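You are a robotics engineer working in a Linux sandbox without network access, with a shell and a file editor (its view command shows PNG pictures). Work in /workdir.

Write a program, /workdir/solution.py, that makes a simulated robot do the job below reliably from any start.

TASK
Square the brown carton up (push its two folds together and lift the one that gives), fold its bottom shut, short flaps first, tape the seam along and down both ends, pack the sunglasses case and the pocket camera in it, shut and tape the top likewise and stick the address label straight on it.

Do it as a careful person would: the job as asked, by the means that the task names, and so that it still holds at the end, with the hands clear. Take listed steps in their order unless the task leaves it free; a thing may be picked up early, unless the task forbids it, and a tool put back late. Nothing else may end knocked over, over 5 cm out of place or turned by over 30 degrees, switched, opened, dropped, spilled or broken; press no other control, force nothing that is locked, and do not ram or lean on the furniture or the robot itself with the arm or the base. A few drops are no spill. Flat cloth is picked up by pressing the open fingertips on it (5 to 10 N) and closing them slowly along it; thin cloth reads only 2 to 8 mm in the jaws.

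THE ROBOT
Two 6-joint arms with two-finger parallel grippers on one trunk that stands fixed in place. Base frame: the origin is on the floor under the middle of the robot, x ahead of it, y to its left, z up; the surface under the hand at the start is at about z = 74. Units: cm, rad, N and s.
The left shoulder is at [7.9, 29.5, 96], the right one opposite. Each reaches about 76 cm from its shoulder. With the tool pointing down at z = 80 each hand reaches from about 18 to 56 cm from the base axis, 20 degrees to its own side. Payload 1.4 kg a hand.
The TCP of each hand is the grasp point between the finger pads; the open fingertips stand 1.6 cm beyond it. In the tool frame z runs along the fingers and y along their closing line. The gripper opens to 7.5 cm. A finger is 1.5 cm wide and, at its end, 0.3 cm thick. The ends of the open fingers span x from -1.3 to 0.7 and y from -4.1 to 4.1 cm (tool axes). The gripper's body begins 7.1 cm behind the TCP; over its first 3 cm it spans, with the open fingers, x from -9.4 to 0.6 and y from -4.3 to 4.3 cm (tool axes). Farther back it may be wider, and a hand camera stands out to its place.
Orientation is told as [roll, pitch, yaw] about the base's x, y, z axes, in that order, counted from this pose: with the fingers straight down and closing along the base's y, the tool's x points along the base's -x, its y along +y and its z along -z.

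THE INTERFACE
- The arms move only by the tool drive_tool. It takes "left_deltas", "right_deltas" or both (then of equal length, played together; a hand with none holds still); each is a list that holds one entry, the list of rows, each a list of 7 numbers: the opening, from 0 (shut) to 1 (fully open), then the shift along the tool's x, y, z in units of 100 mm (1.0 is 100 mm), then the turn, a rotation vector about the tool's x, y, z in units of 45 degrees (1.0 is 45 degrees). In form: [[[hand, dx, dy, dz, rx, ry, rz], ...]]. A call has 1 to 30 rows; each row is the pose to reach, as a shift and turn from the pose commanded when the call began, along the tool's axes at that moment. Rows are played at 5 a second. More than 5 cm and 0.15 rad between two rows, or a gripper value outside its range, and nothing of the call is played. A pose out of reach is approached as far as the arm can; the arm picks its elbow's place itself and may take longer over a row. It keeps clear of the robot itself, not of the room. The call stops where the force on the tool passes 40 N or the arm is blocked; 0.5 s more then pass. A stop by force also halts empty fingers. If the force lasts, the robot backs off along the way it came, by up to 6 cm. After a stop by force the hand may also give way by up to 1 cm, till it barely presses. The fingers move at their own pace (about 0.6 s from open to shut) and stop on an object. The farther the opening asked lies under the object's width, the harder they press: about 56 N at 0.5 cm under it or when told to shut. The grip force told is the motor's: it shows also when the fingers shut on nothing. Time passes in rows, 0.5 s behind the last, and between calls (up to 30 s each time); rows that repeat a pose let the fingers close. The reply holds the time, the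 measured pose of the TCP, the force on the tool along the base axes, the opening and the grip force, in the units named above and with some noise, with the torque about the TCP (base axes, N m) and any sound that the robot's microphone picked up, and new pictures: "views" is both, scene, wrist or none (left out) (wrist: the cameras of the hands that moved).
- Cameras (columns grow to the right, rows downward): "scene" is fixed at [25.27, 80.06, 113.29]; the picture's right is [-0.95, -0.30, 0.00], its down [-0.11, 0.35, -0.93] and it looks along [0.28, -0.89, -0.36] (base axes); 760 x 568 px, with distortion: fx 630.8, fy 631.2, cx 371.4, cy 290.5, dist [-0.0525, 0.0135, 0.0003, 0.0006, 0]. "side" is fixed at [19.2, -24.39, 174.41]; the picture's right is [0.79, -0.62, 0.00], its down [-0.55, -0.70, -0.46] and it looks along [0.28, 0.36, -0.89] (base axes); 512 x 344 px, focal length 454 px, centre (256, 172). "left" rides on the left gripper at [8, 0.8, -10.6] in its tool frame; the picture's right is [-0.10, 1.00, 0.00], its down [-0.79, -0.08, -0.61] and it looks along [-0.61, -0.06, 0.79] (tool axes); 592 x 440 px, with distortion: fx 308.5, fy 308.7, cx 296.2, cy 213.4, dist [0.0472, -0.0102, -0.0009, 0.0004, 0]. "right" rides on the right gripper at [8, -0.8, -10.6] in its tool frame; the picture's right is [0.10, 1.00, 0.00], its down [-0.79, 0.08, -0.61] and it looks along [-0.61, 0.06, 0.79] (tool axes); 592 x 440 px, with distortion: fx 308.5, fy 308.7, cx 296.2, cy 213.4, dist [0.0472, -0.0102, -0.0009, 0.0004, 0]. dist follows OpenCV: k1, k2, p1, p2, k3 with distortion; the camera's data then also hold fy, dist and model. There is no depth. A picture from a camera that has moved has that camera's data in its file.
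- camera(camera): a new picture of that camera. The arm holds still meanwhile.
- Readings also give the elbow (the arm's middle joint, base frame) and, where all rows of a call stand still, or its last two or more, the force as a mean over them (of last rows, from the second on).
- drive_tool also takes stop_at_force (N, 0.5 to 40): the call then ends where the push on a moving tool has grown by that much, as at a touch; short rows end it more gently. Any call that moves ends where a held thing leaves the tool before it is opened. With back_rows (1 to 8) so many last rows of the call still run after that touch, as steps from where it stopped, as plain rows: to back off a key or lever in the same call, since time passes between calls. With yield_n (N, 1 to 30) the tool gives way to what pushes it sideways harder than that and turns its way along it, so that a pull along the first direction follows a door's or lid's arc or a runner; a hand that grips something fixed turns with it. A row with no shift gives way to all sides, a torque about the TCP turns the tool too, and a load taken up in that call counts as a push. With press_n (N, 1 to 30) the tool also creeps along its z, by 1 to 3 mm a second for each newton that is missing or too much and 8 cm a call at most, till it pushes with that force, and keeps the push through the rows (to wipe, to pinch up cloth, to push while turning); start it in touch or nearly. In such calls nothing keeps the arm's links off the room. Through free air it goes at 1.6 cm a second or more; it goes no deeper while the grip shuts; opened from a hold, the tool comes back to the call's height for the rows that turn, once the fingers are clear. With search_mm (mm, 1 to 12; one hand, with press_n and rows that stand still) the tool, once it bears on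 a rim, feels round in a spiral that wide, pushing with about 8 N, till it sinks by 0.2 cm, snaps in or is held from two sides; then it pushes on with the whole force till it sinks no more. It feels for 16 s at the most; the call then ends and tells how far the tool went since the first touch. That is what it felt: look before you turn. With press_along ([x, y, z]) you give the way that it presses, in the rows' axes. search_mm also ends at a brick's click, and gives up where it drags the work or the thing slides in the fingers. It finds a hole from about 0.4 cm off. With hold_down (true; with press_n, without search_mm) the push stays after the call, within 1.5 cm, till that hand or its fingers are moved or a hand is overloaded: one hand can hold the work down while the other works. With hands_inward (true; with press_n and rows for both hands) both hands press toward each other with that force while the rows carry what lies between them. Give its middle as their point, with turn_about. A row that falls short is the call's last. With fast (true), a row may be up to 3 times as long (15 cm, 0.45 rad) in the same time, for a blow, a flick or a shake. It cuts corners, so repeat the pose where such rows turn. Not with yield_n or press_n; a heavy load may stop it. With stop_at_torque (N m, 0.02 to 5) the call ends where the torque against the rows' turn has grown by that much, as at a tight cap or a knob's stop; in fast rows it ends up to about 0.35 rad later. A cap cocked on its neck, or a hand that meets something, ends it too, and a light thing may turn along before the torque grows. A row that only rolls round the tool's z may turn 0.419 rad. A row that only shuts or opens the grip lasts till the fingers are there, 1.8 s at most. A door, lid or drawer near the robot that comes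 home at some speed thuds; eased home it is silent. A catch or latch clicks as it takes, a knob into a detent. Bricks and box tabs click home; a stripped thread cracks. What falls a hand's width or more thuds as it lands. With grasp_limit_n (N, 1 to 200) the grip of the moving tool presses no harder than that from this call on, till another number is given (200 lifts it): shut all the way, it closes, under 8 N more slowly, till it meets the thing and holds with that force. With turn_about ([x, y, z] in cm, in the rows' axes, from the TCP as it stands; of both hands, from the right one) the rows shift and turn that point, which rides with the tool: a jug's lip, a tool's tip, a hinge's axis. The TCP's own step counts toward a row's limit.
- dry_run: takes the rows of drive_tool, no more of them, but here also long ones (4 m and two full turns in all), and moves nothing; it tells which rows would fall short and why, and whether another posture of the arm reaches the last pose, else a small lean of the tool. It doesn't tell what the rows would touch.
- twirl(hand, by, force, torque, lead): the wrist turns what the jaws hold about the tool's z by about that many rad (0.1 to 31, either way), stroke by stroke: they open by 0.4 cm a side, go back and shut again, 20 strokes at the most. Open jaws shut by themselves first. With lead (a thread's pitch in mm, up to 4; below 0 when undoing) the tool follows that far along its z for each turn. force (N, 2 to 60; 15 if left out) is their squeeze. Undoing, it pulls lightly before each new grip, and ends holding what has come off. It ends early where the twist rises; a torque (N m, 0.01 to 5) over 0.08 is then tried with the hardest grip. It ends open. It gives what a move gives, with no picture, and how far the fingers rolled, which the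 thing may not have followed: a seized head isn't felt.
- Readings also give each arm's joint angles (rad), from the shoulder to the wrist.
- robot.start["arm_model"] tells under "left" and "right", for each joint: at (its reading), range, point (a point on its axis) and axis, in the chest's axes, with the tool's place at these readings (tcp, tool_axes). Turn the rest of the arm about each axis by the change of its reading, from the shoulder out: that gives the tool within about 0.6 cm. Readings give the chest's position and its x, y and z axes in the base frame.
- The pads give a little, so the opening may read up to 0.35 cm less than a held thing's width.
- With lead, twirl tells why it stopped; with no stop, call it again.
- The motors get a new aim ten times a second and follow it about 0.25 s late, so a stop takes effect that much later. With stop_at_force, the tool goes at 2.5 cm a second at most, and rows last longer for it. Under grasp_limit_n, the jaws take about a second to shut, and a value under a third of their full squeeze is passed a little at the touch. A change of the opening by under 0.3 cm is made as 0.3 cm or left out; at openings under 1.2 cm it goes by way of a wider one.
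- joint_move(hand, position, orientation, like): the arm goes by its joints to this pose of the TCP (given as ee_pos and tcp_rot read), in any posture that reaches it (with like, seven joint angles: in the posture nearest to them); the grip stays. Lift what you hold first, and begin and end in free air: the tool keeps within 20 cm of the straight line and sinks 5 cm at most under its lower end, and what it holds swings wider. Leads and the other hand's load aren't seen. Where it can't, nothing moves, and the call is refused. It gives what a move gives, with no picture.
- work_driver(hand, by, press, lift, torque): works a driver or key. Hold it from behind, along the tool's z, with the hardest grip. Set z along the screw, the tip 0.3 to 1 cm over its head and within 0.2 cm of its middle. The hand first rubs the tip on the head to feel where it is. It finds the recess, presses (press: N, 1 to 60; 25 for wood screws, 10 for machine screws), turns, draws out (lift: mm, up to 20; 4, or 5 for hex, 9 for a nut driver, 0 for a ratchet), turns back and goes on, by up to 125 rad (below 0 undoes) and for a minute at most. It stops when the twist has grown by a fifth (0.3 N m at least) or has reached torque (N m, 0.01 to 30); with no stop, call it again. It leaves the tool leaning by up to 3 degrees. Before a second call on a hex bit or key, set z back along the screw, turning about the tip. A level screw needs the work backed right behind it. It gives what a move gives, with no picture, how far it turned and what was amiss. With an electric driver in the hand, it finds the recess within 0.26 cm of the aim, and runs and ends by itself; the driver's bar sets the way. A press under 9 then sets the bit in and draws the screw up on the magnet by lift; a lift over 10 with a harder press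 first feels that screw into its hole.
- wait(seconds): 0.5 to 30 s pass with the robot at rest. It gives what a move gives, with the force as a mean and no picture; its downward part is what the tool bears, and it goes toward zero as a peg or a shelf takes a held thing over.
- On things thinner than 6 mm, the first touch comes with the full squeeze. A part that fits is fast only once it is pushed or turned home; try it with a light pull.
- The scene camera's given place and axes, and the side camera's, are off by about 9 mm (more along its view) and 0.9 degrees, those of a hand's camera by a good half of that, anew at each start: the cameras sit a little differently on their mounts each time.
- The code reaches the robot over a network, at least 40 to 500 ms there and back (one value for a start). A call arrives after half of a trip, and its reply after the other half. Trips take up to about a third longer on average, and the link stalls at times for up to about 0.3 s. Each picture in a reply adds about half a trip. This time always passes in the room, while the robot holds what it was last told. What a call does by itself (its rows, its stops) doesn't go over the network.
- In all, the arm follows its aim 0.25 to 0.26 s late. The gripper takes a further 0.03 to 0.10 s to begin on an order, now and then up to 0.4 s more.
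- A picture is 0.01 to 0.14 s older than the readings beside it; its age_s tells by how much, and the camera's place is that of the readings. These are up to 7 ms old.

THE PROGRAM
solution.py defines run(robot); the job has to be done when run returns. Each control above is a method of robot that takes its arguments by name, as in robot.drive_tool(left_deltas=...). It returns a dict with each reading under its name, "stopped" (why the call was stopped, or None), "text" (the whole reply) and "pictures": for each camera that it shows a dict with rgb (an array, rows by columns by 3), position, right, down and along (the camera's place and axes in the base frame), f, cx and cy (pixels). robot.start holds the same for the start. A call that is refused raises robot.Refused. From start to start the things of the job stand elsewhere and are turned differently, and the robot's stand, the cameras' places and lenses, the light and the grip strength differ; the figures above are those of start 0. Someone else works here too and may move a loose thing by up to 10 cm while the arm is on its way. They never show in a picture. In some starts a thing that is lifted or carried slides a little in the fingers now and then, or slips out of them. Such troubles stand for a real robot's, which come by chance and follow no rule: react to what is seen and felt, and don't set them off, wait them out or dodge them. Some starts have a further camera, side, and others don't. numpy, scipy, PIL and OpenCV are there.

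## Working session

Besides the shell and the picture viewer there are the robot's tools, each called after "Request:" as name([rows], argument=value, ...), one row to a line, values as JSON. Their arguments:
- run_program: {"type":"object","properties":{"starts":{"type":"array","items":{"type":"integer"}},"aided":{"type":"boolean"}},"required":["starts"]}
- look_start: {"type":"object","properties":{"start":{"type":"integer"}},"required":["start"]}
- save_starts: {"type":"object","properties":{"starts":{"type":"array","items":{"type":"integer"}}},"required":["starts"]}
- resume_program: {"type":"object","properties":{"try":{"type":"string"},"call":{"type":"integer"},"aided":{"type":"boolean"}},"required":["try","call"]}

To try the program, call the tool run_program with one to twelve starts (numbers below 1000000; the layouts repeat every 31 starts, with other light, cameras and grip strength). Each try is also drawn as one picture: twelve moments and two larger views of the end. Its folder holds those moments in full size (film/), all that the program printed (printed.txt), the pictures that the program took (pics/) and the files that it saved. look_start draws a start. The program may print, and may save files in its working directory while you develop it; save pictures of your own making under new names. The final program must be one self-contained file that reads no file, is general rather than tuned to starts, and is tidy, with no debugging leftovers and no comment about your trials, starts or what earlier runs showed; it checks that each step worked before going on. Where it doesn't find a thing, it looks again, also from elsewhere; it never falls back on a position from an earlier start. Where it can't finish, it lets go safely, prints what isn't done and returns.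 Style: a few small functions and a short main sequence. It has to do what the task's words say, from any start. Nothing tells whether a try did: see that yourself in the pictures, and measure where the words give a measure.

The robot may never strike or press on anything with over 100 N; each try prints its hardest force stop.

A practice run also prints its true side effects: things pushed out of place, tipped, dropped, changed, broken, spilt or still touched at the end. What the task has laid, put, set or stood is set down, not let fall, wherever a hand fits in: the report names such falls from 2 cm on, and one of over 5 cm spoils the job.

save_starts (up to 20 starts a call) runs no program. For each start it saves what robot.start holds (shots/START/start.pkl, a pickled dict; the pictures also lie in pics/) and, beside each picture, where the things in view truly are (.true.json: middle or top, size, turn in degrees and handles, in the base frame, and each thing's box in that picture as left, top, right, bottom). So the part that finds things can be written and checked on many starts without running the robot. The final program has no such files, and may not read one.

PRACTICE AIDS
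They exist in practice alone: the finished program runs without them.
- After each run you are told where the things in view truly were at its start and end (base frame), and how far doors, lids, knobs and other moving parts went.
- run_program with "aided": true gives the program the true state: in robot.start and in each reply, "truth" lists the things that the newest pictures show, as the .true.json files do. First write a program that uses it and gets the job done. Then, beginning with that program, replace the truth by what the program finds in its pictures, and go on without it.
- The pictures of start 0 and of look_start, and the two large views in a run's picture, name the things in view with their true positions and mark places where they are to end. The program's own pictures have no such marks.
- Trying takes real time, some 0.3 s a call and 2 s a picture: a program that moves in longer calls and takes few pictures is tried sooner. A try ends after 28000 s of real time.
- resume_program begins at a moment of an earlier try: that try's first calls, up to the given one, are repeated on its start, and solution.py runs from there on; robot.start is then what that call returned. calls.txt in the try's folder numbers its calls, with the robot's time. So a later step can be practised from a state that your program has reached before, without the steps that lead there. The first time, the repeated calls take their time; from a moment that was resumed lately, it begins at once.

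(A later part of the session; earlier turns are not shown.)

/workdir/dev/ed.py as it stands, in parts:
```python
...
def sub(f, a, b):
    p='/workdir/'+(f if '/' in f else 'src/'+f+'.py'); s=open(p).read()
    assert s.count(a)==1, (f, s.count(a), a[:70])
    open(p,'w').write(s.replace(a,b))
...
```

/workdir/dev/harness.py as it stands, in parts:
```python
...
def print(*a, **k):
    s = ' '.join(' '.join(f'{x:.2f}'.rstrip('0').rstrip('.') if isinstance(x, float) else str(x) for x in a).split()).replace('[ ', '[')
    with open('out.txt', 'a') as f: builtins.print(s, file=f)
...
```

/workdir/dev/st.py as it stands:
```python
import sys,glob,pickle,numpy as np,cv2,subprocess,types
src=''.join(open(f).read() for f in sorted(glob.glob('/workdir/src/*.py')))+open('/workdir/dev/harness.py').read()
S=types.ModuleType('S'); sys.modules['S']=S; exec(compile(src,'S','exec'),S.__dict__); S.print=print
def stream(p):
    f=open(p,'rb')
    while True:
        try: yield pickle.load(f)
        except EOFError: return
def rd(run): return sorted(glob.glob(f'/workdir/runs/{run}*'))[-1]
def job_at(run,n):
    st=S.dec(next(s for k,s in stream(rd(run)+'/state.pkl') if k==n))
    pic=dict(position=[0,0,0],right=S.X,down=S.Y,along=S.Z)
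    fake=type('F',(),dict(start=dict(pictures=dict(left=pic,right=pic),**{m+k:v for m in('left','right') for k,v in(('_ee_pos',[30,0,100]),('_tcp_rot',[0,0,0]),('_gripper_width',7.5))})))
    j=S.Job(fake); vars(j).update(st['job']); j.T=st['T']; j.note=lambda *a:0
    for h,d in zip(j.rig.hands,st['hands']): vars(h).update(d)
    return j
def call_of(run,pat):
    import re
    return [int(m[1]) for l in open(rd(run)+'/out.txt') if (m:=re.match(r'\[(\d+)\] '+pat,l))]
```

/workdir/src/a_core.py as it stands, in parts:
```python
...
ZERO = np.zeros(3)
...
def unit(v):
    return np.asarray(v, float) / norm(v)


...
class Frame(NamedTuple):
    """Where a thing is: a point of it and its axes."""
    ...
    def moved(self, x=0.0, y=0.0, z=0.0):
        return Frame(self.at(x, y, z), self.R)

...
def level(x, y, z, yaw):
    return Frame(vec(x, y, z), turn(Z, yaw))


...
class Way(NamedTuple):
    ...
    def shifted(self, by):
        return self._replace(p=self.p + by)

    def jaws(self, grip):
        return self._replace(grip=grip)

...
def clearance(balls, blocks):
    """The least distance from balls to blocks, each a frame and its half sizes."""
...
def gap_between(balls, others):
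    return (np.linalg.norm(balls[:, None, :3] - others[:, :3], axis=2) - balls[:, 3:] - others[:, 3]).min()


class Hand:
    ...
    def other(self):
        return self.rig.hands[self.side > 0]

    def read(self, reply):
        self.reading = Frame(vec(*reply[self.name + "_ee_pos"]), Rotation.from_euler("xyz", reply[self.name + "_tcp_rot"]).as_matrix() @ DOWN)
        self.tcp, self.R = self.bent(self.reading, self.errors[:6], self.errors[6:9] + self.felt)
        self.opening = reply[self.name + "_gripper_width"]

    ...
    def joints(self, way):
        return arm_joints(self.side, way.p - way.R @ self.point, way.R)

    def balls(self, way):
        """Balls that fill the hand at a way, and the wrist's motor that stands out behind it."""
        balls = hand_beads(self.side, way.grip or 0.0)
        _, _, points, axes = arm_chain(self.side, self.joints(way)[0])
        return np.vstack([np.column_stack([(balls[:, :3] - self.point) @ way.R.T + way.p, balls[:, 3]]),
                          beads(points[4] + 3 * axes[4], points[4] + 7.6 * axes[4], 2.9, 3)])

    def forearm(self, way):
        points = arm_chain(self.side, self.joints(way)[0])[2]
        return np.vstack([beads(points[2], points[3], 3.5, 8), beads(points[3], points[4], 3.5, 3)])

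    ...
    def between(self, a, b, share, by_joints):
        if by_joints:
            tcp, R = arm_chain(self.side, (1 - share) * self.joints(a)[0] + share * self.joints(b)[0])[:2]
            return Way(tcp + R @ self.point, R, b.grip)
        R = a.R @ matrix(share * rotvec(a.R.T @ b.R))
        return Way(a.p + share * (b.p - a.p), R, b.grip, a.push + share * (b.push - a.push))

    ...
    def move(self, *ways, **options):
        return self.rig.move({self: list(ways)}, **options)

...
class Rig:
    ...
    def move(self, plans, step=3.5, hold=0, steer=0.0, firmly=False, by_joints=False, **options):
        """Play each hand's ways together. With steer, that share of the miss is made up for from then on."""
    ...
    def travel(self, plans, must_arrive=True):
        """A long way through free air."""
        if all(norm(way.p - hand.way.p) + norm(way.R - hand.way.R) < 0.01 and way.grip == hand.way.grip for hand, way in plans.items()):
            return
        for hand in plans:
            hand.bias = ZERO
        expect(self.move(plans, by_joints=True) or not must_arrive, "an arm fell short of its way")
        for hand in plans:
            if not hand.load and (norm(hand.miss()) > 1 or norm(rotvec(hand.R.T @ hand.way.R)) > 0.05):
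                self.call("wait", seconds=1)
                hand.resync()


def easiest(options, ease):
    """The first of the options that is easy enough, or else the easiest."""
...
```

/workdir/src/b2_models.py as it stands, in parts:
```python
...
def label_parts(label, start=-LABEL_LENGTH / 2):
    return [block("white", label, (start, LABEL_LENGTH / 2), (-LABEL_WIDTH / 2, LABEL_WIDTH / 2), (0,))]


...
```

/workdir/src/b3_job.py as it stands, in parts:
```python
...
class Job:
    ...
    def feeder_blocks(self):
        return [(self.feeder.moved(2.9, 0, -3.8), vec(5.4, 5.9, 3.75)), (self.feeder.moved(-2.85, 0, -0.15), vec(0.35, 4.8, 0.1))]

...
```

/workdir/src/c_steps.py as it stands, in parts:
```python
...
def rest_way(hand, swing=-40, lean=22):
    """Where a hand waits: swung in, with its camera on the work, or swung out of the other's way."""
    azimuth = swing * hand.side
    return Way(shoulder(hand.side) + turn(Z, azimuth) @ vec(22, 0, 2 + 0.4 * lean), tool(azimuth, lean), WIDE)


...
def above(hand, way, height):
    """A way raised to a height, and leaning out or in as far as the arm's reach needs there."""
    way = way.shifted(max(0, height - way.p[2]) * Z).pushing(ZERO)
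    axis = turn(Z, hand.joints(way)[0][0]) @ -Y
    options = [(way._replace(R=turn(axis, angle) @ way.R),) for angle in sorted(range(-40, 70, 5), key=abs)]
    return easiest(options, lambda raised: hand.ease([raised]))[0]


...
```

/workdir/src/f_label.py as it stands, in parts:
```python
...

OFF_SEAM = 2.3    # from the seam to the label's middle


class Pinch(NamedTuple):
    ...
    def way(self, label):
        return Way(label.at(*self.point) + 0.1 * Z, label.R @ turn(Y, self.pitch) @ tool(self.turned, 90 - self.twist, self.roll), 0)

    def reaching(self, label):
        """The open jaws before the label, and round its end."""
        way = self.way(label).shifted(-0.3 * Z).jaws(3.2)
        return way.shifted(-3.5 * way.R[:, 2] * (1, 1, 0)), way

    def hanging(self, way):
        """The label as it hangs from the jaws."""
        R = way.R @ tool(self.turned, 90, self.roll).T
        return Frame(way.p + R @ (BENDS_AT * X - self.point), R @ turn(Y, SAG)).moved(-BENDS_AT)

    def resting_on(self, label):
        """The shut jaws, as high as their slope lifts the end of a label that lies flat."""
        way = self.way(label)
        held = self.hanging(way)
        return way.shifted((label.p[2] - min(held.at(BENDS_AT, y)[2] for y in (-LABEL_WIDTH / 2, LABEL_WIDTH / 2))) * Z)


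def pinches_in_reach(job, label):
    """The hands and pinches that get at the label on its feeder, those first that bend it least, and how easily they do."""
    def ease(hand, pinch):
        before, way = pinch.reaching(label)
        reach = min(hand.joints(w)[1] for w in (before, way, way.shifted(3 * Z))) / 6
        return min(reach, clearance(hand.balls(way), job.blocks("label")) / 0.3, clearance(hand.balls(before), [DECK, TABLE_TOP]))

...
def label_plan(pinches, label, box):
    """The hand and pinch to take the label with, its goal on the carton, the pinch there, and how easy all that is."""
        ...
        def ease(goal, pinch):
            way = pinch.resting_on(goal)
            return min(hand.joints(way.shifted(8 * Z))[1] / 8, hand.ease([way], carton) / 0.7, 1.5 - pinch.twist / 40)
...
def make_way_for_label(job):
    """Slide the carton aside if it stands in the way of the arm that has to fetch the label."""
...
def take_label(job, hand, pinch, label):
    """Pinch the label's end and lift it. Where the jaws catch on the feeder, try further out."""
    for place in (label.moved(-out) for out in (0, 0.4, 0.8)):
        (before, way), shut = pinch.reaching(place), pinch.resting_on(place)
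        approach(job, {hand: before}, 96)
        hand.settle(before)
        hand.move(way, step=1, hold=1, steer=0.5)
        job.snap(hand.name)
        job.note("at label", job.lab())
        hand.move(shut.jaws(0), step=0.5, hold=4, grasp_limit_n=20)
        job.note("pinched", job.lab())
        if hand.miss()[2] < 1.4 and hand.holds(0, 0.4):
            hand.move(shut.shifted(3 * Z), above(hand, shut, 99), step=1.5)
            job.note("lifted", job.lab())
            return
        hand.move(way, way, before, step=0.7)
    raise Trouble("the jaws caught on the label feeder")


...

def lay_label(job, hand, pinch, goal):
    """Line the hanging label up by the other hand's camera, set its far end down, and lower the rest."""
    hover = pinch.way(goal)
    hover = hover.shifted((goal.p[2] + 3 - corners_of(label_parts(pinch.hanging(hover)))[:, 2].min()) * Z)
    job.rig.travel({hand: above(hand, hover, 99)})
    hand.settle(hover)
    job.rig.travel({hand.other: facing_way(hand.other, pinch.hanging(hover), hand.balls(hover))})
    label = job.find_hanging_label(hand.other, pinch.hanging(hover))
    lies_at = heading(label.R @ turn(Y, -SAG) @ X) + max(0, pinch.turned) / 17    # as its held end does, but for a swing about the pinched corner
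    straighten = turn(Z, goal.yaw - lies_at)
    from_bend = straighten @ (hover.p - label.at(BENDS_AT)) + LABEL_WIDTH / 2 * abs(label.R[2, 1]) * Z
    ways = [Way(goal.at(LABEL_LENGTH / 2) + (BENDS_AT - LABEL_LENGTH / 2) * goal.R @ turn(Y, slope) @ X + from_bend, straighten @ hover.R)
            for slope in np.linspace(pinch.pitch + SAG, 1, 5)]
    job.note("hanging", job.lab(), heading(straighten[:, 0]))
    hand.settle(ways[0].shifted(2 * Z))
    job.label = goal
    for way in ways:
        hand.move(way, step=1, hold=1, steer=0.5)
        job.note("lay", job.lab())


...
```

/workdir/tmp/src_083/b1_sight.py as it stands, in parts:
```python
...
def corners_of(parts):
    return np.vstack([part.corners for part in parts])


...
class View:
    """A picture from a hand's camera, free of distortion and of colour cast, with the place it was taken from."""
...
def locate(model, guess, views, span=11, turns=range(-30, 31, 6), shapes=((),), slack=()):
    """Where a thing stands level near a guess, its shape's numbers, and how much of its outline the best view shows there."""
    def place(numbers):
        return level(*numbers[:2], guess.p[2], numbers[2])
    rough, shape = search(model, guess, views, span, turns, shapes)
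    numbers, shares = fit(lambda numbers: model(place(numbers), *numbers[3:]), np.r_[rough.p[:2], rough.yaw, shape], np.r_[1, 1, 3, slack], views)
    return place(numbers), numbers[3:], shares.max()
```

```bash
cd /workdir && cat > tmp/d.py <<'E'
import sys; sys.path.insert(0,'/workdir/dev')
from st import *
import json
from PIL import Image
np.set_printoptions(precision=1,suppress=True)
d='runs/095_start195/pics/'
class H:
    grey=None; errors=None; mount=S.Frame(S.ZERO,np.eye(3))
    def camera(self,r,e): return r
def load(f,h):
    p=json.load(open(d+f+'.json')); p['rgb']=np.array(Image.open(d+f+'.png').convert('RGB')); return S.View(h,p)
fs=sorted(glob.glob(d+'0*_right.png')+glob.glob(d+'0*_left.png'))
hs={'left':H(),'right':H()}
for s in hs: load([f for f in fs if s in f][1].split('/')[-1][:-4],hs[s])
for f in '960_left 961_right 974_left 975_right 981_left 982_right 996_left 1036_left 1037_right'.split():
    v=load(f,hs[f.split('_')[1]])
    b,sh,q=S.locate(S.carton_parts,S.level(40,3,S.TABLE+S.HIGH+.35,-20),[v],14,range(-30,37,6),[(0,90,90,90,90)],(1,1,1,1,1))
    print(f,b.p,round(b.yaw),round(q,2))
j=job_at('091_start186',call_of('091_start186','way')[0]+1)
j.feeder=S.level(46.4,-25.2,82.7,172); j.loose={'label':j.feeder}; j.tray=S.level(53.6,-26.2,74.6,172)
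for box in (S.level(40,1,84.45,-2),S.level(40,0,84.45,-2),S.level(40,4,84.45,-2)):
    hand,t,goal,l,e=S.label_plan(S.pinches_in_reach(j,j.feeder),j.feeder,box)
    carton=[(box.moved(z=-S.HIGH/2-.3),S.CARTON)]
    print(hand.name,t,l,e)
    b,w=t.reaching(j.feeder); shut=t.resting_on(j.feeder)
    hover=l.way(goal); hover=hover.shifted((goal.p[2]+3-S.corners_of(S.label_parts(l.hanging(hover)))[:,2].min())*S.Z)
    path=[(S.rest_way(hand),0),(S.above(hand,b,96),1),(b,0),(w,0),(shut,0),(shut.shifted(3*S.Z),0),(S.above(hand,shut,99),0),(S.above(hand,hover,99),1),(hover,0)]
    for (a,_),(c,bj) in zip(path,path[1:]):
        ws=[hand.between(a,c,s,bj) for s in np.linspace(0,1,6)]
        print(np.array([S.clearance(hand.balls(x),carton) for x in ws]),np.array([S.clearance(hand.forearm(x),carton) for x in ws]),hand.joints(c)[0])
E
python3 tmp/d.py; sed -n '915,945p' runs/095_start195/calls.txt | tr '\n' ';'
```

```text
960_left [42.1 -4.8 84.4] -46 0.55
961_right [40.1 -0.9 84.4] -42 0.54
974_left [42.6 -7.4 84.4] -5 0.63
975_right [40.  -1.2 84.4] -2 0.66
981_left [42.5 -7.4 84.4] -3 0.61
982_right [40.2 -1.2 84.4] -4 0.6
996_left [43.5  7.2 84.4] -5 0.16
1036_left [41.4  2.  84.4] 2 0.47
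1037_right [39.   5.5 84.4] 2 0.54
right Pinch(turned=np.float64(-97.5), roll=-90, pitch=15, twist=16) Pinch(turned=np.float64(-97.5), roll=-90, pitch=25, twist=10) 1.221927353783114
[25.2 21.7 19.3 18.  19.2 24.6] [39.8 36.6 34.3 33.  34.4 38.7] [-24.1  47.9  51.4  89.4  75.7  34.6]
[24.6 23.5 22.5 21.8 21.3 21.2] [38.7 38.1 37.4 36.7 35.9 35. ] [-24.1  66.9  50.1  81.7  75.7  34.6]
[21.2 20.6 20.  19.4 18.8 18.2] [35.  35.  34.8 34.1 33.5 32.9] [-19.9  61.2  61.   59.8  76.5  17.3]
[18.8 18.8 18.8 18.8 18.8 18.8] [32.9 32.9 33.  33.  33.1 33.2] [-19.9  58.1  60.8  63.   76.5  17.3]
[18.8 18.8 18.9 18.9 19.  19.1] [33.2 33.3 33.4 33.5 33.6 33.8] [-19.9  54.7  59.9  67.4  76.5  17.3]
[19.1 19.7 20.4 21.3 22.4 23.7] [33.8 34.4 35.1 35.9 36.8 37.7] [-19.9  47.2  47.8  87.   76.5  17.3]
[23.7 11.5  3.7  2.8  6.5 12.5] [37.7 26.6 18.6 16.  16.  20.3] [ 66.8   1.  128.2  -8.9 -78.2 -94.9]
[12.5 11.9 11.2 10.6 10.   9.3] [20.3 19.6 19.  18.4 17.8 17.2] [ 66.8   9.6 132.2 -21.4 -78.2 -94.9]
right Pinch(turned=np.float64(-97.5), roll=-90, pitch=15, twist=16) Pinch(turned=np.float64(-97.5), roll=-90, pitch=25, twist=10) 1.25
[24.9 21.4 19.  17.5 18.4 23.7] [39.6 36.4 34.  32.4 33.6 38. ] [-24.1  47.9  51.4  89.4  75.7  34.6]
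[23.7 22.6 21.6 20.8 20.3 20.2] [38.  37.3 36.5 35.8 35.1 34.2] [-24.1  66.9  50.1  81.7  75.7  34.6]
[20.2 19.6 19.  18.4 17.8 17.3] [34.2 34.1 33.8 33.1 32.5 31.9] [-19.9  61.2  61.   59.8  76.5  17.3]
[17.8 17.8 17.8 17.8 17.8 17.8] [31.9 31.9 32.  32.1 32.1 32.2] [-19.9  58.1  60.8  63.   76.5  17.3]
[17.8 17.8 17.9 18.  18.1 18.2] [32.2 32.3 32.4 32.5 32.7 32.8] [-19.9  54.7  59.9  67.4  76.5  17.3]
[18.2 18.7 19.5 20.5 21.6 22.9] [32.8 33.4 34.1 35.  35.9 36.9] [-19.9  47.2  47.8  87.   76.5  17.3]
[22.9 10.9  3.3  3.   6.6 12.5] [36.9 26.  18.4 16.1 16.2 20.3] [ 66.   -0.9 130.7 -11.4 -77.5 -93. ]
[12.5 11.9 11.2 10.6 10.   9.3] [20.3 19.6 19.  18.4 17.8 17.2] [ 66.    8.2 134.7 -24.5 -77.5 -93. ]
right Pinch(turned=np.float64(-97.5), roll=-90, pitch=15, twist=16) Pinch(turned=np.float64(-97.5), roll=-90, pitch=35, twist=10) 1.164879173170045
[26.2 22.8 20.5 19.7 21.5 27.4] [40.5 37.4 35.4 34.6 36.7 40.8] [-24.1  47.9  51.4  89.4  75.7  34.6]
[27.4 26.2 25.3 24.7 24.3 24.2] [40.8 40.3 39.8 39.1 38.3 37.5] [-24.1  66.9  50.1  81.7  75.7  34.6]
[24.2 23.6 23.  22.4 21.8 21.2] [37.5 37.4 37.3 37.1 36.5 35.9] [-19.9  61.2  61.   59.8  76.5  17.3]
[21.7 21.7 21.7 21.7 21.7 21.7] [35.9 35.9 36.  36.  36.1 36.1] [-19.9  58.1  60.8  63.   76.5  17.3]
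[21.7 21.7 21.8 21.8 21.9 22. ] [36.1 36.2 36.3 36.5 36.6 36.7] [-19.9  54.7  59.9  67.4  76.5  17.3]
[22.  22.5 23.2 24.  25.  26.1] [36.7 37.2 37.9 38.7 39.5 39.8] [-19.9  47.2  47.8  87.   76.5  17.3]
[26.1 14.7  8.   3.9  3.7  8.9] [39.8 29.2 19.5 15.  14.6 17.6] [ 61.9  12.7 119.7 -26.8 -75.2 -70.3]
[8.9 8.3 7.8 7.3 6.8 6.3] [17.6 17.2 16.7 16.2 15.7 15.2] [ 61.9  17.9 121.8 -34.1 -75.2 -70.3]
915 1439.8 s camera;916 1442.3 s drive_tool;917 1443.5 s wait;918 1443.6 s camera;919 1446.0 s drive_tool;920 1447.2 s wait;921 1447.3 s camera;922 1447.4 s camera;923 1452.0 s drive_tool;924 1453.5 s drive_tool;925 1454.5 s drive_tool;926 1456.1 s drive_tool;927 1458.5 s drive_tool;928 1459.6 s wait;929 1462.5 s drive_tool;930 1468.5 s drive_tool;931 1469.9 s drive_tool;932 1470.8 s drive_tool;933 1474.2 s drive_tool;934 1475.4 s wait;935 1475.5 s camera;936 1476.7 s drive_tool;937 1478.1 s drive_tool;938 1479.3 s drive_tool;939 1480.5 s drive_tool;940 1481.7 s drive_tool;941 1482.8 s drive_tool;942 1484.8 s drive_tool;943 1486.2 s drive_tool;944 1489.2 s drive_tool;945 1490.6 s drive_tool;
```

```bash
cd /workdir && cat > tmp/e.py <<'E'
import sys; sys.path.insert(0,'/workdir/dev')
from st import *
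import os
from multiprocessing import Pool
np.set_printoptions(precision=1,suppress=True)
runs={}
for d in sorted(glob.glob('runs/0[89]*')):
    if os.path.exists(d+'/state.pkl') and os.path.exists(d+'/out.txt') and call_of(d[5:],'plan'): runs[int(d.split('start')[1])%31]=d[5:]
def one(L):
    run=runs[L]
    j=job_at(run,call_of(run,'plan')[0]+1); j.carton_seen_at=j.rig.moves; got=[]
    S.slide_carton=lambda job,place:got.append(place)
    S.make_way_for_label(j); box=got[0] if got else j.carton
    hand,t,goal,l,e=S.label_plan(S.pinches_in_reach(j,j.feeder),j.feeder,box)
    carton=[(box.moved(z=-S.HIGH/2-.3),S.CARTON)]+j.feeder_blocks()+[S.DECK]
    b,w=t.reaching(j.feeder); shut=t.resting_on(j.feeder)
    hover=l.way(goal); hover=hover.shifted((goal.p[2]+3-S.corners_of(S.label_parts(l.hanging(hover)))[:,2].min())*S.Z)
    def sweep(a,c,lab=False):
        ws=[hand.between(a,c,s,1) for s in np.linspace(0,1,41)]
        return f"{min(S.clearance(hand.balls(x),carton) for x in ws):5.1f}"+(f" lab {min(S.clearance(np.pad(S.corners_of(S.label_parts(l.hanging(x))),((0,0),(0,1))),carton) for x in ws):5.1f} z{min(x.p[2] for x in ws):.0f}" if lab else '')
    low=l.resting_on(goal); leaving=low.shifted(-3*S.unit(low.R[:,2]*(1,1,0))).jaws(1.2)
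    away=[(S.above(hand,leaving.shifted(-share*(4*leaving.R[:,2]+5*goal.R[:,0])),97),) for share in (1,.5,0)]
    away,=S.easiest(away,lambda w:hand.ease([w]))
    return f"L{L:2} {run} {box.p[:2]} {box.yaw:.0f} {hand.name} {np.array(t)} to {sweep(S.rest_way(hand),S.above(hand,b,96))} carry {sweep(S.above(hand,shut,99),S.above(hand,hover,99),1)} back {sweep(away,S.rest_way(hand,15))}"
if __name__=='__main__': print('\n'.join(Pool(8).map(one,sorted(runs))))
E
OMP_NUM_THREADS=1 timeout 570 python3 tmp/e.py
```

```text
L 0 091_start186 [47.6 24. ] 16 right [-105.  -90.   15.   16.] to  11.8 carry   4.4 lab  -2.6 z89 back   9.6
L 1 086_start125 [38.9  0.2] -44 right [ 0. 90. 15.  8.] to  12.1 carry  13.8 lab   8.3 z99 back   8.7
L 3 086_start127 [39.1  3. ] -39 right [ 0. 90. 15.  0.] to   9.8 carry  12.8 lab   8.5 z99 back   7.9
L 4 086_start128 [38.1 13.6] -42 right [  0. -90.  15.   0.] to  11.4 carry  13.5 lab   8.5 z99 back   9.7
L 5 086_start129 [37.8  9.7] -38 left [82.5 90.  25.  16. ] to  10.6 carry  12.3 lab   7.2 z99 back   8.9
L 8 086_start132 [44.3 11.9] -45 right [  0. -90.  15.   0.] to  12.0 carry  13.5 lab   8.5 z99 back  11.5
L 9 086_start133 [40.  -0.3] -2 right [-97.5 -90.   15.   16. ] to  12.0 carry   1.9 lab  -5.2 z87 back   7.7
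L11 086_start135 [39.6  0.9] -45 right [22.5 90.  15.   8. ] to  12.9 carry  11.7 lab   3.6 z94 back   8.7
L12 089_start136 [38.8 10.6] -42 right [ 0. 90. 15.  0.] to  12.4 carry  12.7 lab   8.2 z98 back   7.8
L13 089_start137 [39.3  0.6] -42 right [  0. -90.  15.   0.] to  12.6 carry  14.1 lab   8.5 z99 back  10.6
L14 089_start138 [38.4  5.9] -44 right [  0. -90.  15.   0.] to  11.3 carry  13.6 lab   8.5 z99 back   9.6
L15 089_start139 [39.  -0.1] -41 right [ 0. 90. 15.  0.] to  12.6 carry  13.8 lab   8.5 z99 back   8.8
L16 089_start140 [39.  -0.3] -40 right [ -7.5 -90.   15.    0. ] to   9.7 carry   8.5 lab  -0.3 z93 back   9.6
L17 089_start141 [38.8  4.3] -40 right [  0. -90.  15.   0.] to  12.4 carry  12.6 lab   6.4 z97 back  10.7
L18 089_start142 [40.8  1.9] -41 right [-22.5 -90.   15.    0. ] to  12.8 carry   6.9 lab  -2.1 z91 back   8.8
L19 089_start143 [38.4  2.6] -43 right [ 0. 90. 15.  8.] to  13.1 carry  10.3 lab   3.8 z93 back   8.6
L20 089_start144 [39.3  0.2] -41 right [-15.  90.  15.   0.] to  11.3 carry  11.8 lab   8.5 z99 back   6.7
L21 089_start145 [39.2  1.1] -41 right [  0. -90.  15.   0.] to  11.3 carry  13.6 lab   8.3 z99 back  10.8
L22 089_start146 [37.9  3.5] -37 left [52.5 90.  15.  16. ] to  11.6 carry  13.0 lab   8.4 z99 back  10.3
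L23 086_start116 [39.9 14. ] -37 left [67.5 90.  15.   8. ] to  10.4 carry  11.9 lab   8.3 z99 back   8.6
L24 086_start117 [38.8  3.9] -37 left [67.5 90.  25.  16. ] to  11.8 carry  11.3 lab   6.9 z99 back   9.3
L25 091_start180 [39.   4.1] -35 left [90. 90. 15. 16.] to  10.8 carry  13.0 lab   6.6 z99 back   8.9
L26 091_start181 [38.9  7.5] -40 right [15. 90. 15.  0.] to  12.1 carry  11.6 lab   4.9 z94 back   9.3
```

```bash
cd /workdir && cat dev/ed.py && python3 - <<'E'
import sys; sys.path.insert(0,'dev')
from ed import *
sub('f_label','''def lay_label(job, hand, pinch, goal):''','''def carrying_ways(hand, start, end):
    """Ways that keep the label high over everything, also while the wrist swings round."""
    end = above(hand, end, CARRYING_HEIGHT)
    return [above(hand, hand.between(start, end, share, by_joints=True), CARRYING_HEIGHT) for share in np.arange(1, 6) / 6] + [end]


def lay_label(job, hand, pinch, goal):''')
sub('f_label','''    job.rig.travel({hand: above(hand, hover, 99)})
''','''    hand.bias = ZERO
    hand.move(*carrying_ways(hand, hand.way, hover), by_joints=True)
''')
sub('f_label','above(hand, shut, 99)','above(hand, shut, CARRYING_HEIGHT)')
sub('f_label','''OFF_SEAM = 2.3    # from the seam to the label's middle
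''','''OFF_SEAM = 2.3    # from the seam to the label's middle
CARRYING_HEIGHT = 99
''')
s=open('tmp/e.py').read()
s=s.replace("ws=[hand.between(a,c,s,1) for s in np.linspace(0,1,41)]","P=[a]+(S.carrying_ways(hand,a,hover) if lab else [c]); ws=[hand.between(a,c,s,1) for a,c in zip(P,P[1:]) for s in np.linspace(0,1,21)]")
s=s.replace(" z{min(x.p[2] for x in ws):.0f}"," z{min(x.p[2] for x in ws):.0f} m{min(hand.joints(x)[1] for x in ws):.0f} sh{min(S.clearance(hand.balls(x),S.SHOULDERS) for x in ws):.0f} arms{min(S.gap_between(hand.balls(x),hand.other.balls(S.rest_way(hand.other,15))) for x in ws):.0f}")
open('tmp/e.py','w').write(s)
E
OMP_NUM_THREADS=1 timeout 570 python3 tmp/e.py; cat runs/*/out.txt runs/*/printed.txt 2>/dev/null | grep -E "^[a-z_]+: " | sed 's/row [0-9]*/row N/' | cut -c1-110 | sort | uniq -c | sort -rn | head -50
```

```text
import re
def sub(f, a, b):
    p='/workdir/'+(f if '/' in f else 'src/'+f+'.py'); s=open(p).read()
    assert s.count(a)==1, (f, s.count(a), a[:70])
    open(p,'w').write(s.replace(a,b))
def fn(f, name, new):
    """replace a top-level function or a method (by its indentation)"""
    p='/workdir/'+(f if '/' in f else 'src/'+f+'.py'); s=open(p).read()
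    m=list(re.finditer(r'^((?:    )?)def '+name+r'\(.*\n(?:(?:\1    .*)?\n)*', s, re.M)); assert len(m)==1,(name,len(m)); m=m[0]
    tail=m[0][len(m[0].rstrip('\n')):]
    open(p,'w').write(s[:m.start()]+(new.strip('\n')+tail if new.strip() else '')+s[m.end():])
L 0 091_start186 [47.6 24. ] 16 right [-105.  -90.   15.   16.] to  11.8 carry   9.7 lab   4.1 z99 m10 sh13 arms12 back   9.6
L 1 086_start125 [38.9  0.2] -44 right [ 0. 90. 15.  8.] to  12.1 carry  14.0 lab   8.5 z99 m27 sh10 arms33 back   8.7
L 3 086_start127 [39.1  3. ] -39 right [ 0. 90. 15.  0.] to   9.8 carry  12.8 lab   8.5 z99 m25 sh12 arms31 back   7.9
L 4 086_start128 [38.1 13.6] -42 right [  0. -90.  15.   0.] to  11.4 carry  13.7 lab   8.5 z99 m20 sh19 arms24 back   9.7
L 5 086_start129 [37.8  9.7] -38 left [82.5 90.  25.  16. ] to  10.6 carry  12.3 lab   7.2 z99 m23 sh13 arms20 back   8.9
L 8 086_start132 [44.3 11.9] -45 right [  0. -90.  15.   0.] to  12.0 carry  13.7 lab   8.5 z99 m23 sh23 arms25 back  11.5
L 9 086_start133 [40.  -0.3] -2 right [-97.5 -90.   15.   16. ] to  12.0 carry  10.2 lab   2.8 z99 m11 sh16 arms27 back   7.7
L11 086_start135 [39.6  0.9] -45 right [22.5 90.  15.   8. ] to  12.9 carry  14.0 lab   6.7 z99 m14 sh13 arms36 back   8.7
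L12 089_start136 [38.8 10.6] -42 right [ 0. 90. 15.  0.] to  12.4 carry  13.2 lab   8.5 z99 m30 sh18 arms23 back   7.8
L13 089_start137 [39.3  0.6] -42 right [  0. -90.  15.   0.] to  12.6 carry  14.1 lab   8.5 z99 m34 sh14 arms36 back  10.6
L14 089_start138 [38.4  5.9] -44 right [  0. -90.  15.   0.] to  11.3 carry  13.6 lab   8.5 z99 m24 sh15 arms31 back   9.6
L15 089_start139 [39.  -0.1] -41 right [ 0. 90. 15.  0.] to  12.6 carry  13.8 lab   8.5 z99 m25 sh10 arms33 back   8.8
L16 089_start140 [39.  -0.3] -40 right [ -7.5 -90.   15.    0. ] to   9.7 carry  12.8 lab   5.7 z99 m14 sh11 arms36 back   9.6
L17 089_start141 [38.8  4.3] -40 right [  0. -90.  15.   0.] to  12.4 carry  14.0 lab   8.1 z99 m17 sh15 arms33 back  10.7
L18 089_start142 [40.8  1.9] -41 right [-22.5 -90.   15.    0. ] to  12.8 carry  13.8 lab   5.2 z99 m13 sh12 arms30 back   8.8
L19 089_start143 [38.4  2.6] -43 right [ 0. 90. 15.  8.] to  13.1 carry  13.9 lab   7.4 z99 m10 sh11 arms30 back   8.6
L20 089_start144 [39.3  0.2] -41 right [-15.  90.  15.   0.] to  11.3 carry  11.8 lab   8.5 z99 m31 sh13 arms28 back   6.7
L21 089_start145 [39.2  1.1] -41 right [  0. -90.  15.   0.] to  11.4 carry  13.8 lab   8.5 z99 m20 sh15 arms35 back  10.8
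L22 089_start146 [37.9  3.5] -37 left [52.5 90.  15.  16. ] to  11.6 carry  13.0 lab   8.4 z99 m15 sh13 arms12 back  10.3
L23 086_start116 [39.9 14. ] -37 left [67.5 90.  15.   8. ] to  10.4 carry  11.9 lab   8.3 z99 m11 sh12 arms26 back   8.6
L24 086_start117 [38.8  3.9] -37 left [67.5 90.  25.  16. ] to  11.8 carry  11.3 lab   6.9 z99 m20 sh13 arms16 back   9.3
L25 091_start180 [39.   4.1] -35 left [90. 90. 15. 16.] to  10.8 carry  13.0 lab   6.6 z99 m12 sh12 arms18 back   8.9
L26 091_start181 [38.9  7.5] -40 right [15. 90. 15.  0.] to  12.1 carry  14.0 lab   7.5 z99 m16 sh14 arms29 back   9.3
     48 fold_short_flaps: the flap is not in the jaws
     18 pack_case: the fingers did not get round the case
      9 tape_seam: the tape did not hold the flaps
      8 pack_case: stopped in row N (right hand): the held thing left the tool; the commanded pose is now the measured
      8 pack_camera: stopped in row N (right hand): the force on the tool passed its limit at 40 N (the readings are f
      8 lay_item: the fingers did not get round the camera
      7 tape_seam: the tape gun has slid in the jaws
      7 tape_seam: the roller did not land on the flaps
      7 stick_label: the label is not in the jaws
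      7 square_up: stopped in row N (right hand): the force on the tool passed its limit at 40 N (the readings are fro
      7 pack_camera: the fingers did not get round the camera
      6 square_up: stopped in row N (left hand): the force on the tool passed its limit at 40 N (the readings are from
      6 press_label: the label was not found
      6 press_label: the label does not sit straight on the carton
      6 place_label: the label is not in the jaws
      6 pack_camera: stopped in row N (right hand): the held thing left the tool; the commanded pose is now the measur
      5 stick_label: stopped in row N (left hand): the arm was blocked (forearm on something outside); the commanded p
      5 place_label: the label is not on its feeder
      5 pack_camera: the camera is not in the jaws
      5 pack: the fingers did not get round the case
      4 stick_label: the label was not found
      4 stand_up: the flap is not in the jaws
      4 square_up: the lying carton was not found
      4 pack_case: the hand does not get at the case
      3 tape_seam: the carton is not where it stood
      3 tape_seam: an arm fell short of its way
      3 square_up: the carton did not open
      3 pack: the case has been moved
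      3 pack: the case did not go down into the carton
      3 fold_long_flaps: the carton was not found
      2 tape_seam: the fingertips slid off the flaps
      2 tape_seam: stopped in row N (left hand): the held thing left the tool; the commanded pose is now the measured 
      2 right_gripper_width: 0.0
      2 place_label: stopped in row N (left hand): the held thing left the tool; the commanded pose is now the measure
      2 pack_case: the case is not in the jaws
      2 fold_long_flaps: stopped in row N (left hand): the force on the tool passed its limit at 40 N (the readings ar
      1 turn_gun: stopped in row N (left hand): the force on the tool passed its limit at 53 N (the readings are from 
      1 stand_up: stopped in row N (right hand): the held thing left the tool; the commanded pose is now the measured 
      1 square_up: the fingers slid off the carton's edges
      1 square_up: stopped in row N (left hand): the force on the tool passed its limit at 53 N (the readings are from
      1 square_up: stopped in row N (left hand): the arm was blocked (hand on something outside); the commanded pose i
      1 right_torque: [0.0, 0.03, -0.01]
      1 right_torque: [-0.03, 0.08, 0.03]
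      1 right_torque: [-0.01, -0.01, 0.0]
      1 right_tcp_rot: [0.004, -0.337, 0.524]
      1 right_tcp_rot: [-0.642, -0.59, 1.969]
      1 right_tcp_rot: [-0.016, -0.004, -0.009]
      1 right_gripper_width: 7.49
      1 right_grip_force: 0.2
      1 right_grip_force: 0.1
```

```bash
cd /workdir && sed -i 's/^CARRYING_HEIGHT = 99/CARRYING_HEIGHT = 100/' src/f_label.py && grep -l "place_label: stopped" runs/*/out.txt runs/*/printed.txt; for f in $(grep -l "place_label: stopped" runs/*/out.txt); do grep -B6 -A3 "place_label: stopped" $f | cut -c1-170; done; OMP_NUM_THREADS=1 timeout 500 python3 tmp/e.py | sed 's/.*carry//' | tr '\n' '|'; dev/final; cp solution.py tmp/solution_096.py
```

```text
runs/086_start124/out.txt
runs/091_start186/out.txt
[976] seen label [52.4 -15.8] -173 q74 err[0.1 -0.4]1
[980] seen carton [40.6 20.3] -41 [0. 97. 90. 95. 96.] q70 err[0.2 0.5]2
[980] plan left 105 90 25 16 0.4 15 20 2 C[45.7,14.8,79.2]y-134t90 bbf=90 btf=90 fbf=90 ftf=90 lbf=90 ltf=90 lw=89 rbf=90 rtf=90
[987] at label [52.4, -15.5, 82.7] y96.0 t0 [82.6, 82.8] L[56.9 -12.9 82.1]e[0.1 -0.4 0.4] C[45.7,14.8,79.2]y-134t90 bbf=90 btf=90 fbf=90 ftf=90 lbf=90 ltf=90 lw=89 rbf=9
[988] pinched [52.4, -15.5, 82.9] y96.0 t0 [82.6, 83.1] L[56.9 -13.1 83.2]e[0.1 -0.2 2. ]w1.02 C[45.7,14.8,79.2]y-134t90 bbf=90 btf=90 fbf=90 ftf=90 lbf=90 ltf=90 lw=89 r
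[989] STOP stopped in row 10 (left hand): the held thing left the tool; the commanded pose is now the measured one []
place_label: stopped in row 10 (left hand): the held thing left the tool; the commanded pose is now the measured one
[989] TROUBLE L[56.8 -13.4 95.5]e[0. 0. 0.] C[45.7,14.8,79.2]y-134t90 bbf=90 btf=90 fbf=90 ftf=90 lbf=90 ltf=90 lw=89 rbf=90 rtf=90
[999] seen label [51.5 -15.2] -166 q70 err[0.1 -0.3]0
[1003] seen carton [40.5 20.3] -41 [0. 93. 90. 95. 96.] q74 err[0.1 0.5]2
[1021] seen carton [47.2 24.2] -5 [1. 90. 90. 91. 90.] q61 err[-0.3 0.5]-1
[1024] seen carton [47.6 24. ] -4 [0. 90. 92. 107. 90.] q73 err[0.1 0.4]0
[1025] plan left 105 90 25 16 0.85 25 20 2 C[55.0,23.1,79.2]y-94t90 bbf=90 btf=90 fbf=90 ftf=90 lbf=90 ltf=90 lw=90 rbf=90 rtf=90
[1030] at label [52.4, -15.5, 82.7] y96.0 t0 [82.6, 82.8] L[56.7 -12.8 82.2]e[0.1 -0.4 0.3] C[55.0,23.1,79.2]y-94t90 bbf=90 btf=90 fbf=90 ftf=90 lbf=90 ltf=90 lw=90 rbf=9
[1031] pinched [52.4, -15.5, 82.8] y97.0 t0 [82.6, 82.9] L[56.7 -13. 82.9]e[0.1 -0.3 2.3]w1.1 C[55.0,23.1,79.2]y-94t90 bbf=90 btf=90 fbf=90 ftf=90 lbf=90 ltf=90 lw=90 rbf
[1032] STOP stopped in row 10 (left hand): the held thing left the tool; the commanded pose is now the measured one []
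place_label: stopped in row 10 (left hand): the held thing left the tool; the commanded pose is now the measured one
[1032] TROUBLE L[56.9 -13.3 96.9]e[0. 0. 0.] C[55.0,23.1,79.2]y-94t90 bbf=90 btf=90 fbf=90 ftf=90 lbf=90 ltf=90 lw=90 rbf=90 rtf=90
[1042] seen label [51. -15.4] -166 q52 err[-7.2 -2.7]-2
[1045] seen label [51. -15.2] -165 q49 err[-7.2 -2.5]-1
  10.7 lab   5.1 z99 m10 sh13 arms11 back   9.6|  14.4 lab   9.5 z99 m27 sh10 arms32 back   8.7|  13.5 lab   9.5 z99 m25 sh12 arms31 back   7.9|  14.7 lab   9.5 z99 m20 sh19 arms24 back   9.7|  13.2 lab   8.2 z99 m24 sh13 arms20 back   8.9|  14.7 lab   9.5 z99 m23 sh23 arms25 back  11.5|  10.9 lab   3.9 z99 m11 sh16 arms27 back   7.7|  15.0 lab   7.7 z99 m14 sh13 arms36 back   8.7|  14.2 lab   9.5 z99 m30 sh18 arms23 back   7.8|  14.9 lab   9.5 z99 m34 sh14 arms36 back  10.6|  14.6 lab   9.5 z99 m24 sh15 arms30 back   9.6|  14.3 lab   9.5 z99 m25 sh10 arms33 back   8.8|  12.8 lab   6.7 z99 m14 sh11 arms35 back   9.6|  15.0 lab   9.1 z99 m17 sh15 arms33 back  10.7|  14.9 lab   6.2 z99 m13 sh12 arms30 back   8.8|  14.9 lab   8.4 z99 m10 sh11 arms30 back   8.6|  12.7 lab   9.5 z99 m33 sh13 arms27 back   6.7|  14.8 lab   9.5 z99 m20 sh15 arms35 back  10.8|  14.0 lab   9.4 z99 m15 sh13 arms12 back  10.3|  11.9 lab   9.3 z99 m11 sh12 arms26 back   8.6|  12.1 lab   7.9 z99 m20 sh13 arms16 back   9.3|  13.5 lab   7.6 z99 m12 sh12 arms18 back   8.9|  15.0 lab   8.5 z99 m16 sh14 arms29 back   9.3|unused in module {'weight'}
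undefined set()
2052 lines; longest 165
```

Request:
run_program(starts=[226,257,248,233,235,205,206,207,213,214,215,216])

```text
start 226: the program ran to its end; ended at 1847 s after 996 calls; force stops 0; side effects: none; picture: runs/096_start226/film.png
truly, at the start (base frame, cm): brown carton middle [47.9, 15.0, 74.2], turned -85.0 degrees; sunglasses case middle [58.1, -26.8, 77.1], turned 82.0 degrees; brown carton inside top [43.5, 14.7, 81.3], turned -85.0 degrees; pocket camera middle [66.3, -27.9, 76.9], turned 82.0 degrees; address label middle [46.4, -25.2, 82.7], turned 82.0 degrees; brown carton left bottom flap middle [39.4, 17.3, 74.8], turned to 0.0 degrees (shut 90.0, open 0.0); brown carton front bottom flap middle [39.3, 14.3, 74.2], turned to 0.0 degrees (shut 90.0, open 0.0); brown carton back bottom flap middle [40.5, 0.4, 75.1], turned to 0.0 degrees (shut 90.0, open 0.0); brown carton left wall middle [47.7, 18.0, 74.8], turned to 2.0 degrees (shut 90.0, open 0.0); brown carton right bottom flap middle [41.2, -2.6, 74.4], turned to -0.0 degrees (shut 90.0, open 0.0); brown carton back wall middle [49.1, 1.1, 75.1], turned to 178.0 degrees (shut 90.0, open 0.0); brown carton right wall middle [49.4, -1.9, 74.4], turned to 2.0 degrees (shut 90.0, open 0.0); brown carton left top flap middle [55.9, 18.8, 74.8], turned to 0.0 degrees (shut 90.0, open 0.0); label feeder middle [43.8, -24.9, 78.9], turned 82.0 degrees; blue tape gun middle [45.0, 37.6, 78.1], turned 3.0 degrees; brown carton front top flap middle [56.5, 15.8, 74.2], turned to 0.0 degrees (shut 90.0, open 0.0)
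truly, at the end (base frame, cm): brown carton middle [46.7, -0.3, 79.2], turned -93.0 degrees; sunglasses case middle [35.3, 1.2, 76.6], turned 86.0 degrees; brown carton inside top [39.6, 0.1, 74.8], turned -93.0 degrees; pocket camera middle [43.1, 1.1, 76.4], turned 87.0 degrees; address label middle [37.3, -0.5, 84.5], turned -4.0 degrees; brown carton left top flap middle [39.9, 6.7, 83.9], turned to 89.9 degrees (shut 90.0, open 0.0); brown carton right top flap middle [39.2, -6.5, 83.9], turned to 89.9 degrees (shut 90.0, open 0.0); brown carton back top flap middle [35.9, 0.3, 84.3], turned to 90.2 degrees (shut 90.0, open 0.0); brown carton back wall middle [32.4, 0.4, 79.2], turned to 90.3 degrees (shut 90.0, open 0.0); brown carton left wall middle [40.1, 10.3, 79.2], turned to 89.7 degrees (shut 90.0, open 0.0); brown carton right wall middle [39.0, -10.1, 79.2], turned to 89.7 degrees (shut 90.0, open 0.0); brown carton front top flap middle [43.2, -0.1, 84.3], turned to 90.2 degrees (shut 90.0, open 0.0); label feeder middle [43.8, -24.9, 78.9], turned 82.0 degrees; brown carton left bottom flap middle [39.9, 6.7, 74.5], turned to 89.7 degrees (shut 90.0, open 0.0); brown carton back bottom flap middle [35.9, 0.3, 74.2], turned to 90.0 degrees (shut 90.0, open 0.0); brown carton front bottom flap middle [43.2, -0.1, 74.2], turned to 90.0 degrees (shut 90.0, open 0.0)
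truly, parts that move: brown carton left bottom flap turns from 90 (shut) to 0 (open) degrees: 0 at the start, 0 to 147.4 on the way, 89.7 at the end; brown carton front bottom flap turns from 90 (shut) to 0 (open) degrees: 0 at the start, 0 to 90.4 on the way, 90 at the end; brown carton back bottom flap turns from 90 (shut) to 0 (open) degrees: 0 at the start, -5.7 to 90.4 on the way, 90 at the end; brown carton left wall turns from 90 (shut) to 0 (open) degrees: 2 at the start, 2 to 135 on the way, 89.7 at the end; brown carton right bottom flap turns from 90 (shut) to 0 (open) degrees: -0 at the start, -0 to 148.5 on the way, 89.7 at the end; brown carton back wall turns from 90 (shut) to 0 (open) degrees: 178 at the start, 45 to 178 on the way, 90.3 at the end; brown carton right wall turns from 90 (shut) to 0 (open) degrees: 2 at the start, 2 to 135 on the way, 89.7 at the end; brown carton left top flap turns from 90 (shut) to 0 (open) degrees: 0 at the start, 0 to 138.2 on the way, 89.9 at the end
The carton is packed, taped and labelled.

start 257: the program ran to its end; ended at 1609 s after 981 calls; force stops 0; side effects: none; picture: runs/096_start257/film.png
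truly, at the start (base frame, cm): brown carton middle [47.9, 15.0, 74.2], turned -85.0 degrees; sunglasses case middle [58.1, -26.8, 77.1], turned 82.0 degrees; brown carton inside top [43.5, 14.6, 81.3], turned -85.0 degrees; pocket camera middle [66.3, -28.0, 76.9], turned 82.0 degrees; address label middle [46.4, -25.2, 82.7], turned 82.0 degrees; brown carton front bottom flap middle [39.3, 14.3, 74.2], turned to 0.0 degrees (shut 90.0, open 0.0); brown carton left bottom flap middle [39.4, 17.3, 74.8], turned to 0.0 degrees (shut 90.0, open 0.0); brown carton back bottom flap middle [40.5, 0.3, 75.1], turned to 0.0 degrees (shut 90.0, open 0.0); brown carton right bottom flap middle [41.2, -2.6, 74.4], turned to -0.0 degrees (shut 90.0, open 0.0); brown carton left wall middle [47.7, 18.0, 74.8], turned to 2.0 degrees (shut 90.0, open 0.0); brown carton back wall middle [49.1, 1.1, 75.1], turned to 178.0 degrees (shut 90.0, open 0.0); brown carton right wall middle [49.4, -1.9, 74.4], turned to 2.0 degrees (shut 90.0, open 0.0); brown carton left top flap middle [55.9, 18.7, 74.8], turned to 0.0 degrees (shut 90.0, open 0.0); brown carton front top flap middle [56.5, 15.8, 74.2], turned to 0.0 degrees (shut 90.0, open 0.0); brown carton back top flap middle [57.7, 1.8, 75.1], turned to 0.0 degrees (shut 90.0, open 0.0); brown carton right top flap middle [57.6, -1.2, 74.4], turned to -0.0 degrees (shut 90.0, open 0.0)
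truly, at the end (base frame, cm): brown carton middle [45.1, 3.1, 79.2], turned -130.0 degrees; sunglasses case middle [37.1, 10.6, 76.6], turned 50.0 degrees; brown carton inside top [39.6, 7.6, 74.8], turned -130.0 degrees; pocket camera middle [43.0, 6.3, 76.4], turned 51.0 degrees; address label middle [41.5, 7.2, 84.5], turned 138.0 degrees; brown carton back top flap middle [36.7, 9.9, 84.3], turned to 90.2 degrees (shut 90.0, open 0.0); brown carton right top flap middle [35.3, 2.5, 83.9], turned to 89.9 degrees (shut 90.0, open 0.0); brown carton back wall middle [34.0, 12.2, 79.2], turned to 90.3 degrees (shut 90.0, open 0.0); brown carton left top flap middle [43.8, 12.7, 83.9], turned to 89.9 degrees (shut 90.0, open 0.0); brown carton front top flap middle [42.3, 5.3, 84.3], turned to 90.3 degrees (shut 90.0, open 0.0); brown carton right wall middle [33.0, -0.2, 79.2], turned to 89.7 degrees (shut 90.0, open 0.0); brown carton left wall middle [46.0, 15.5, 79.2], turned to 89.7 degrees (shut 90.0, open 0.0); brown carton back bottom flap middle [36.7, 9.9, 74.2], turned to 90.0 degrees (shut 90.0, open 0.0); label feeder middle [43.8, -24.9, 78.9], turned 82.0 degrees; brown carton left bottom flap middle [43.8, 12.7, 74.5], turned to 89.7 degrees (shut 90.0, open 0.0); brown carton front bottom flap middle [42.3, 5.3, 74.2], turned to 90.0 degrees (shut 90.0, open 0.0)
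truly, parts that move: brown carton front bottom flap turns from 90 (shut) to 0 (open) degrees: 0 at the start, 0 to 90.4 on the way, 90 at the end; brown carton left bottom flap turns from 90 (shut) to 0 (open) degrees: 0 at the start, 0 to 147.5 on the way, 89.7 at the end; brown carton back bottom flap turns from 90 (shut) to 0 (open) degrees: 0 at the start, -6.3 to 90.3 on the way, 90 at the end; brown carton right bottom flap turns from 90 (shut) to 0 (open) degrees: -0 at the start, -0 to 148.4 on the way, 89.7 at the end; brown carton left wall turns from 90 (shut) to 0 (open) degrees: 2 at the start, 2 to 135 on the way, 89.7 at the end; brown carton back wall turns from 90 (shut) to 0 (open) degrees: 178 at the start, 45 to 178 on the way, 90.3 at the end; brown carton right wall turns from 90 (shut) to 0 (open) degrees: 2 at the start, 2 to 135 on the way, 89.7 at the end; brown carton left top flap turns from 90 (shut) to 0 (open) degrees: 0 at the start, 0 to 138.2 on the way, 89.9 at the end
The carton is packed, taped and labelled.

start 248: the program ran to its end; ended at 1771 s after 1045 calls; force stops 0; side effects: lost board was pushed out of place; picture: runs/096_start248/film.png
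truly, at the start (base frame, cm): brown carton middle [47.4, 25.4, 74.2], turned -90.0 degrees; sunglasses case middle [64.2, -14.2, 77.1], turned 96.0 degrees; brown carton inside top [42.9, 25.4, 81.3], turned -90.0 degrees; pocket camera middle [72.4, -13.2, 76.9], turned 96.0 degrees; address label middle [52.5, -15.5, 82.7], turned 96.0 degrees; brown carton back bottom flap middle [38.7, 11.5, 75.1], turned to 0.0 degrees (shut 90.0, open 0.0); brown carton front bottom flap middle [38.7, 25.4, 74.2], turned to 0.0 degrees (shut 90.0, open 0.0); brown carton left bottom flap middle [39.1, 28.5, 74.8], turned to 0.0 degrees (shut 90.0, open 0.0); brown carton back wall middle [47.4, 11.4, 75.1], turned to 178.0 degrees (shut 90.0, open 0.0); brown carton left wall middle [47.4, 28.4, 74.8], turned to 2.0 degrees (shut 90.0, open 0.0); brown carton right wall middle [47.3, 8.4, 74.4], turned to 2.0 degrees (shut 90.0, open 0.0); brown carton left top flap middle [55.6, 28.4, 74.8], turned to 0.0 degrees (shut 90.0, open 0.0); brown carton back top flap middle [56.0, 11.4, 75.1], turned to 0.0 degrees (shut 90.0, open 0.0); brown carton front top flap middle [56.0, 25.4, 74.2], turned to 0.0 degrees (shut 90.0, open 0.0); brown carton right top flap middle [55.6, 8.4, 74.4], turned to -0.0 degrees (shut 90.0, open 0.0); blue tape gun middle [51.2, 46.6, 78.1], turned 6.0 degrees
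truly, at the end (base frame, cm): brown carton middle [55.3, 6.5, 79.2], turned -101.0 degrees; sunglasses case middle [44.4, 9.7, 76.6], turned 82.0 degrees; brown carton inside top [48.2, 7.9, 74.8], turned -101.0 degrees; pocket camera middle [51.9, 8.3, 76.4], turned 80.0 degrees; address label middle [49.5, 7.4, 84.5], turned -14.0 degrees; brown carton back top flap middle [44.6, 8.5, 84.3], turned to 90.2 degrees (shut 90.0, open 0.0); brown carton back wall middle [41.1, 9.1, 79.2], turned to 90.4 degrees (shut 90.0, open 0.0); brown carton left top flap middle [49.5, 14.3, 83.9], turned to 89.9 degrees (shut 90.0, open 0.0); brown carton right top flap middle [47.0, 1.3, 83.9], turned to 89.9 degrees (shut 90.0, open 0.0); brown carton front top flap middle [51.8, 7.2, 84.3], turned to 90.2 degrees (shut 90.0, open 0.0); brown carton right wall middle [46.3, -2.2, 79.2], turned to 89.6 degrees (shut 90.0, open 0.0); brown carton left wall middle [50.1, 17.8, 79.2], turned to 89.6 degrees (shut 90.0, open 0.0); brown carton back bottom flap middle [44.6, 8.5, 74.2], turned to 90.0 degrees (shut 90.0, open 0.0); brown carton left bottom flap middle [49.5, 14.3, 74.5], turned to 89.7 degrees (shut 90.0, open 0.0); label feeder middle [55.2, -15.0, 78.9], turned 89.0 degrees
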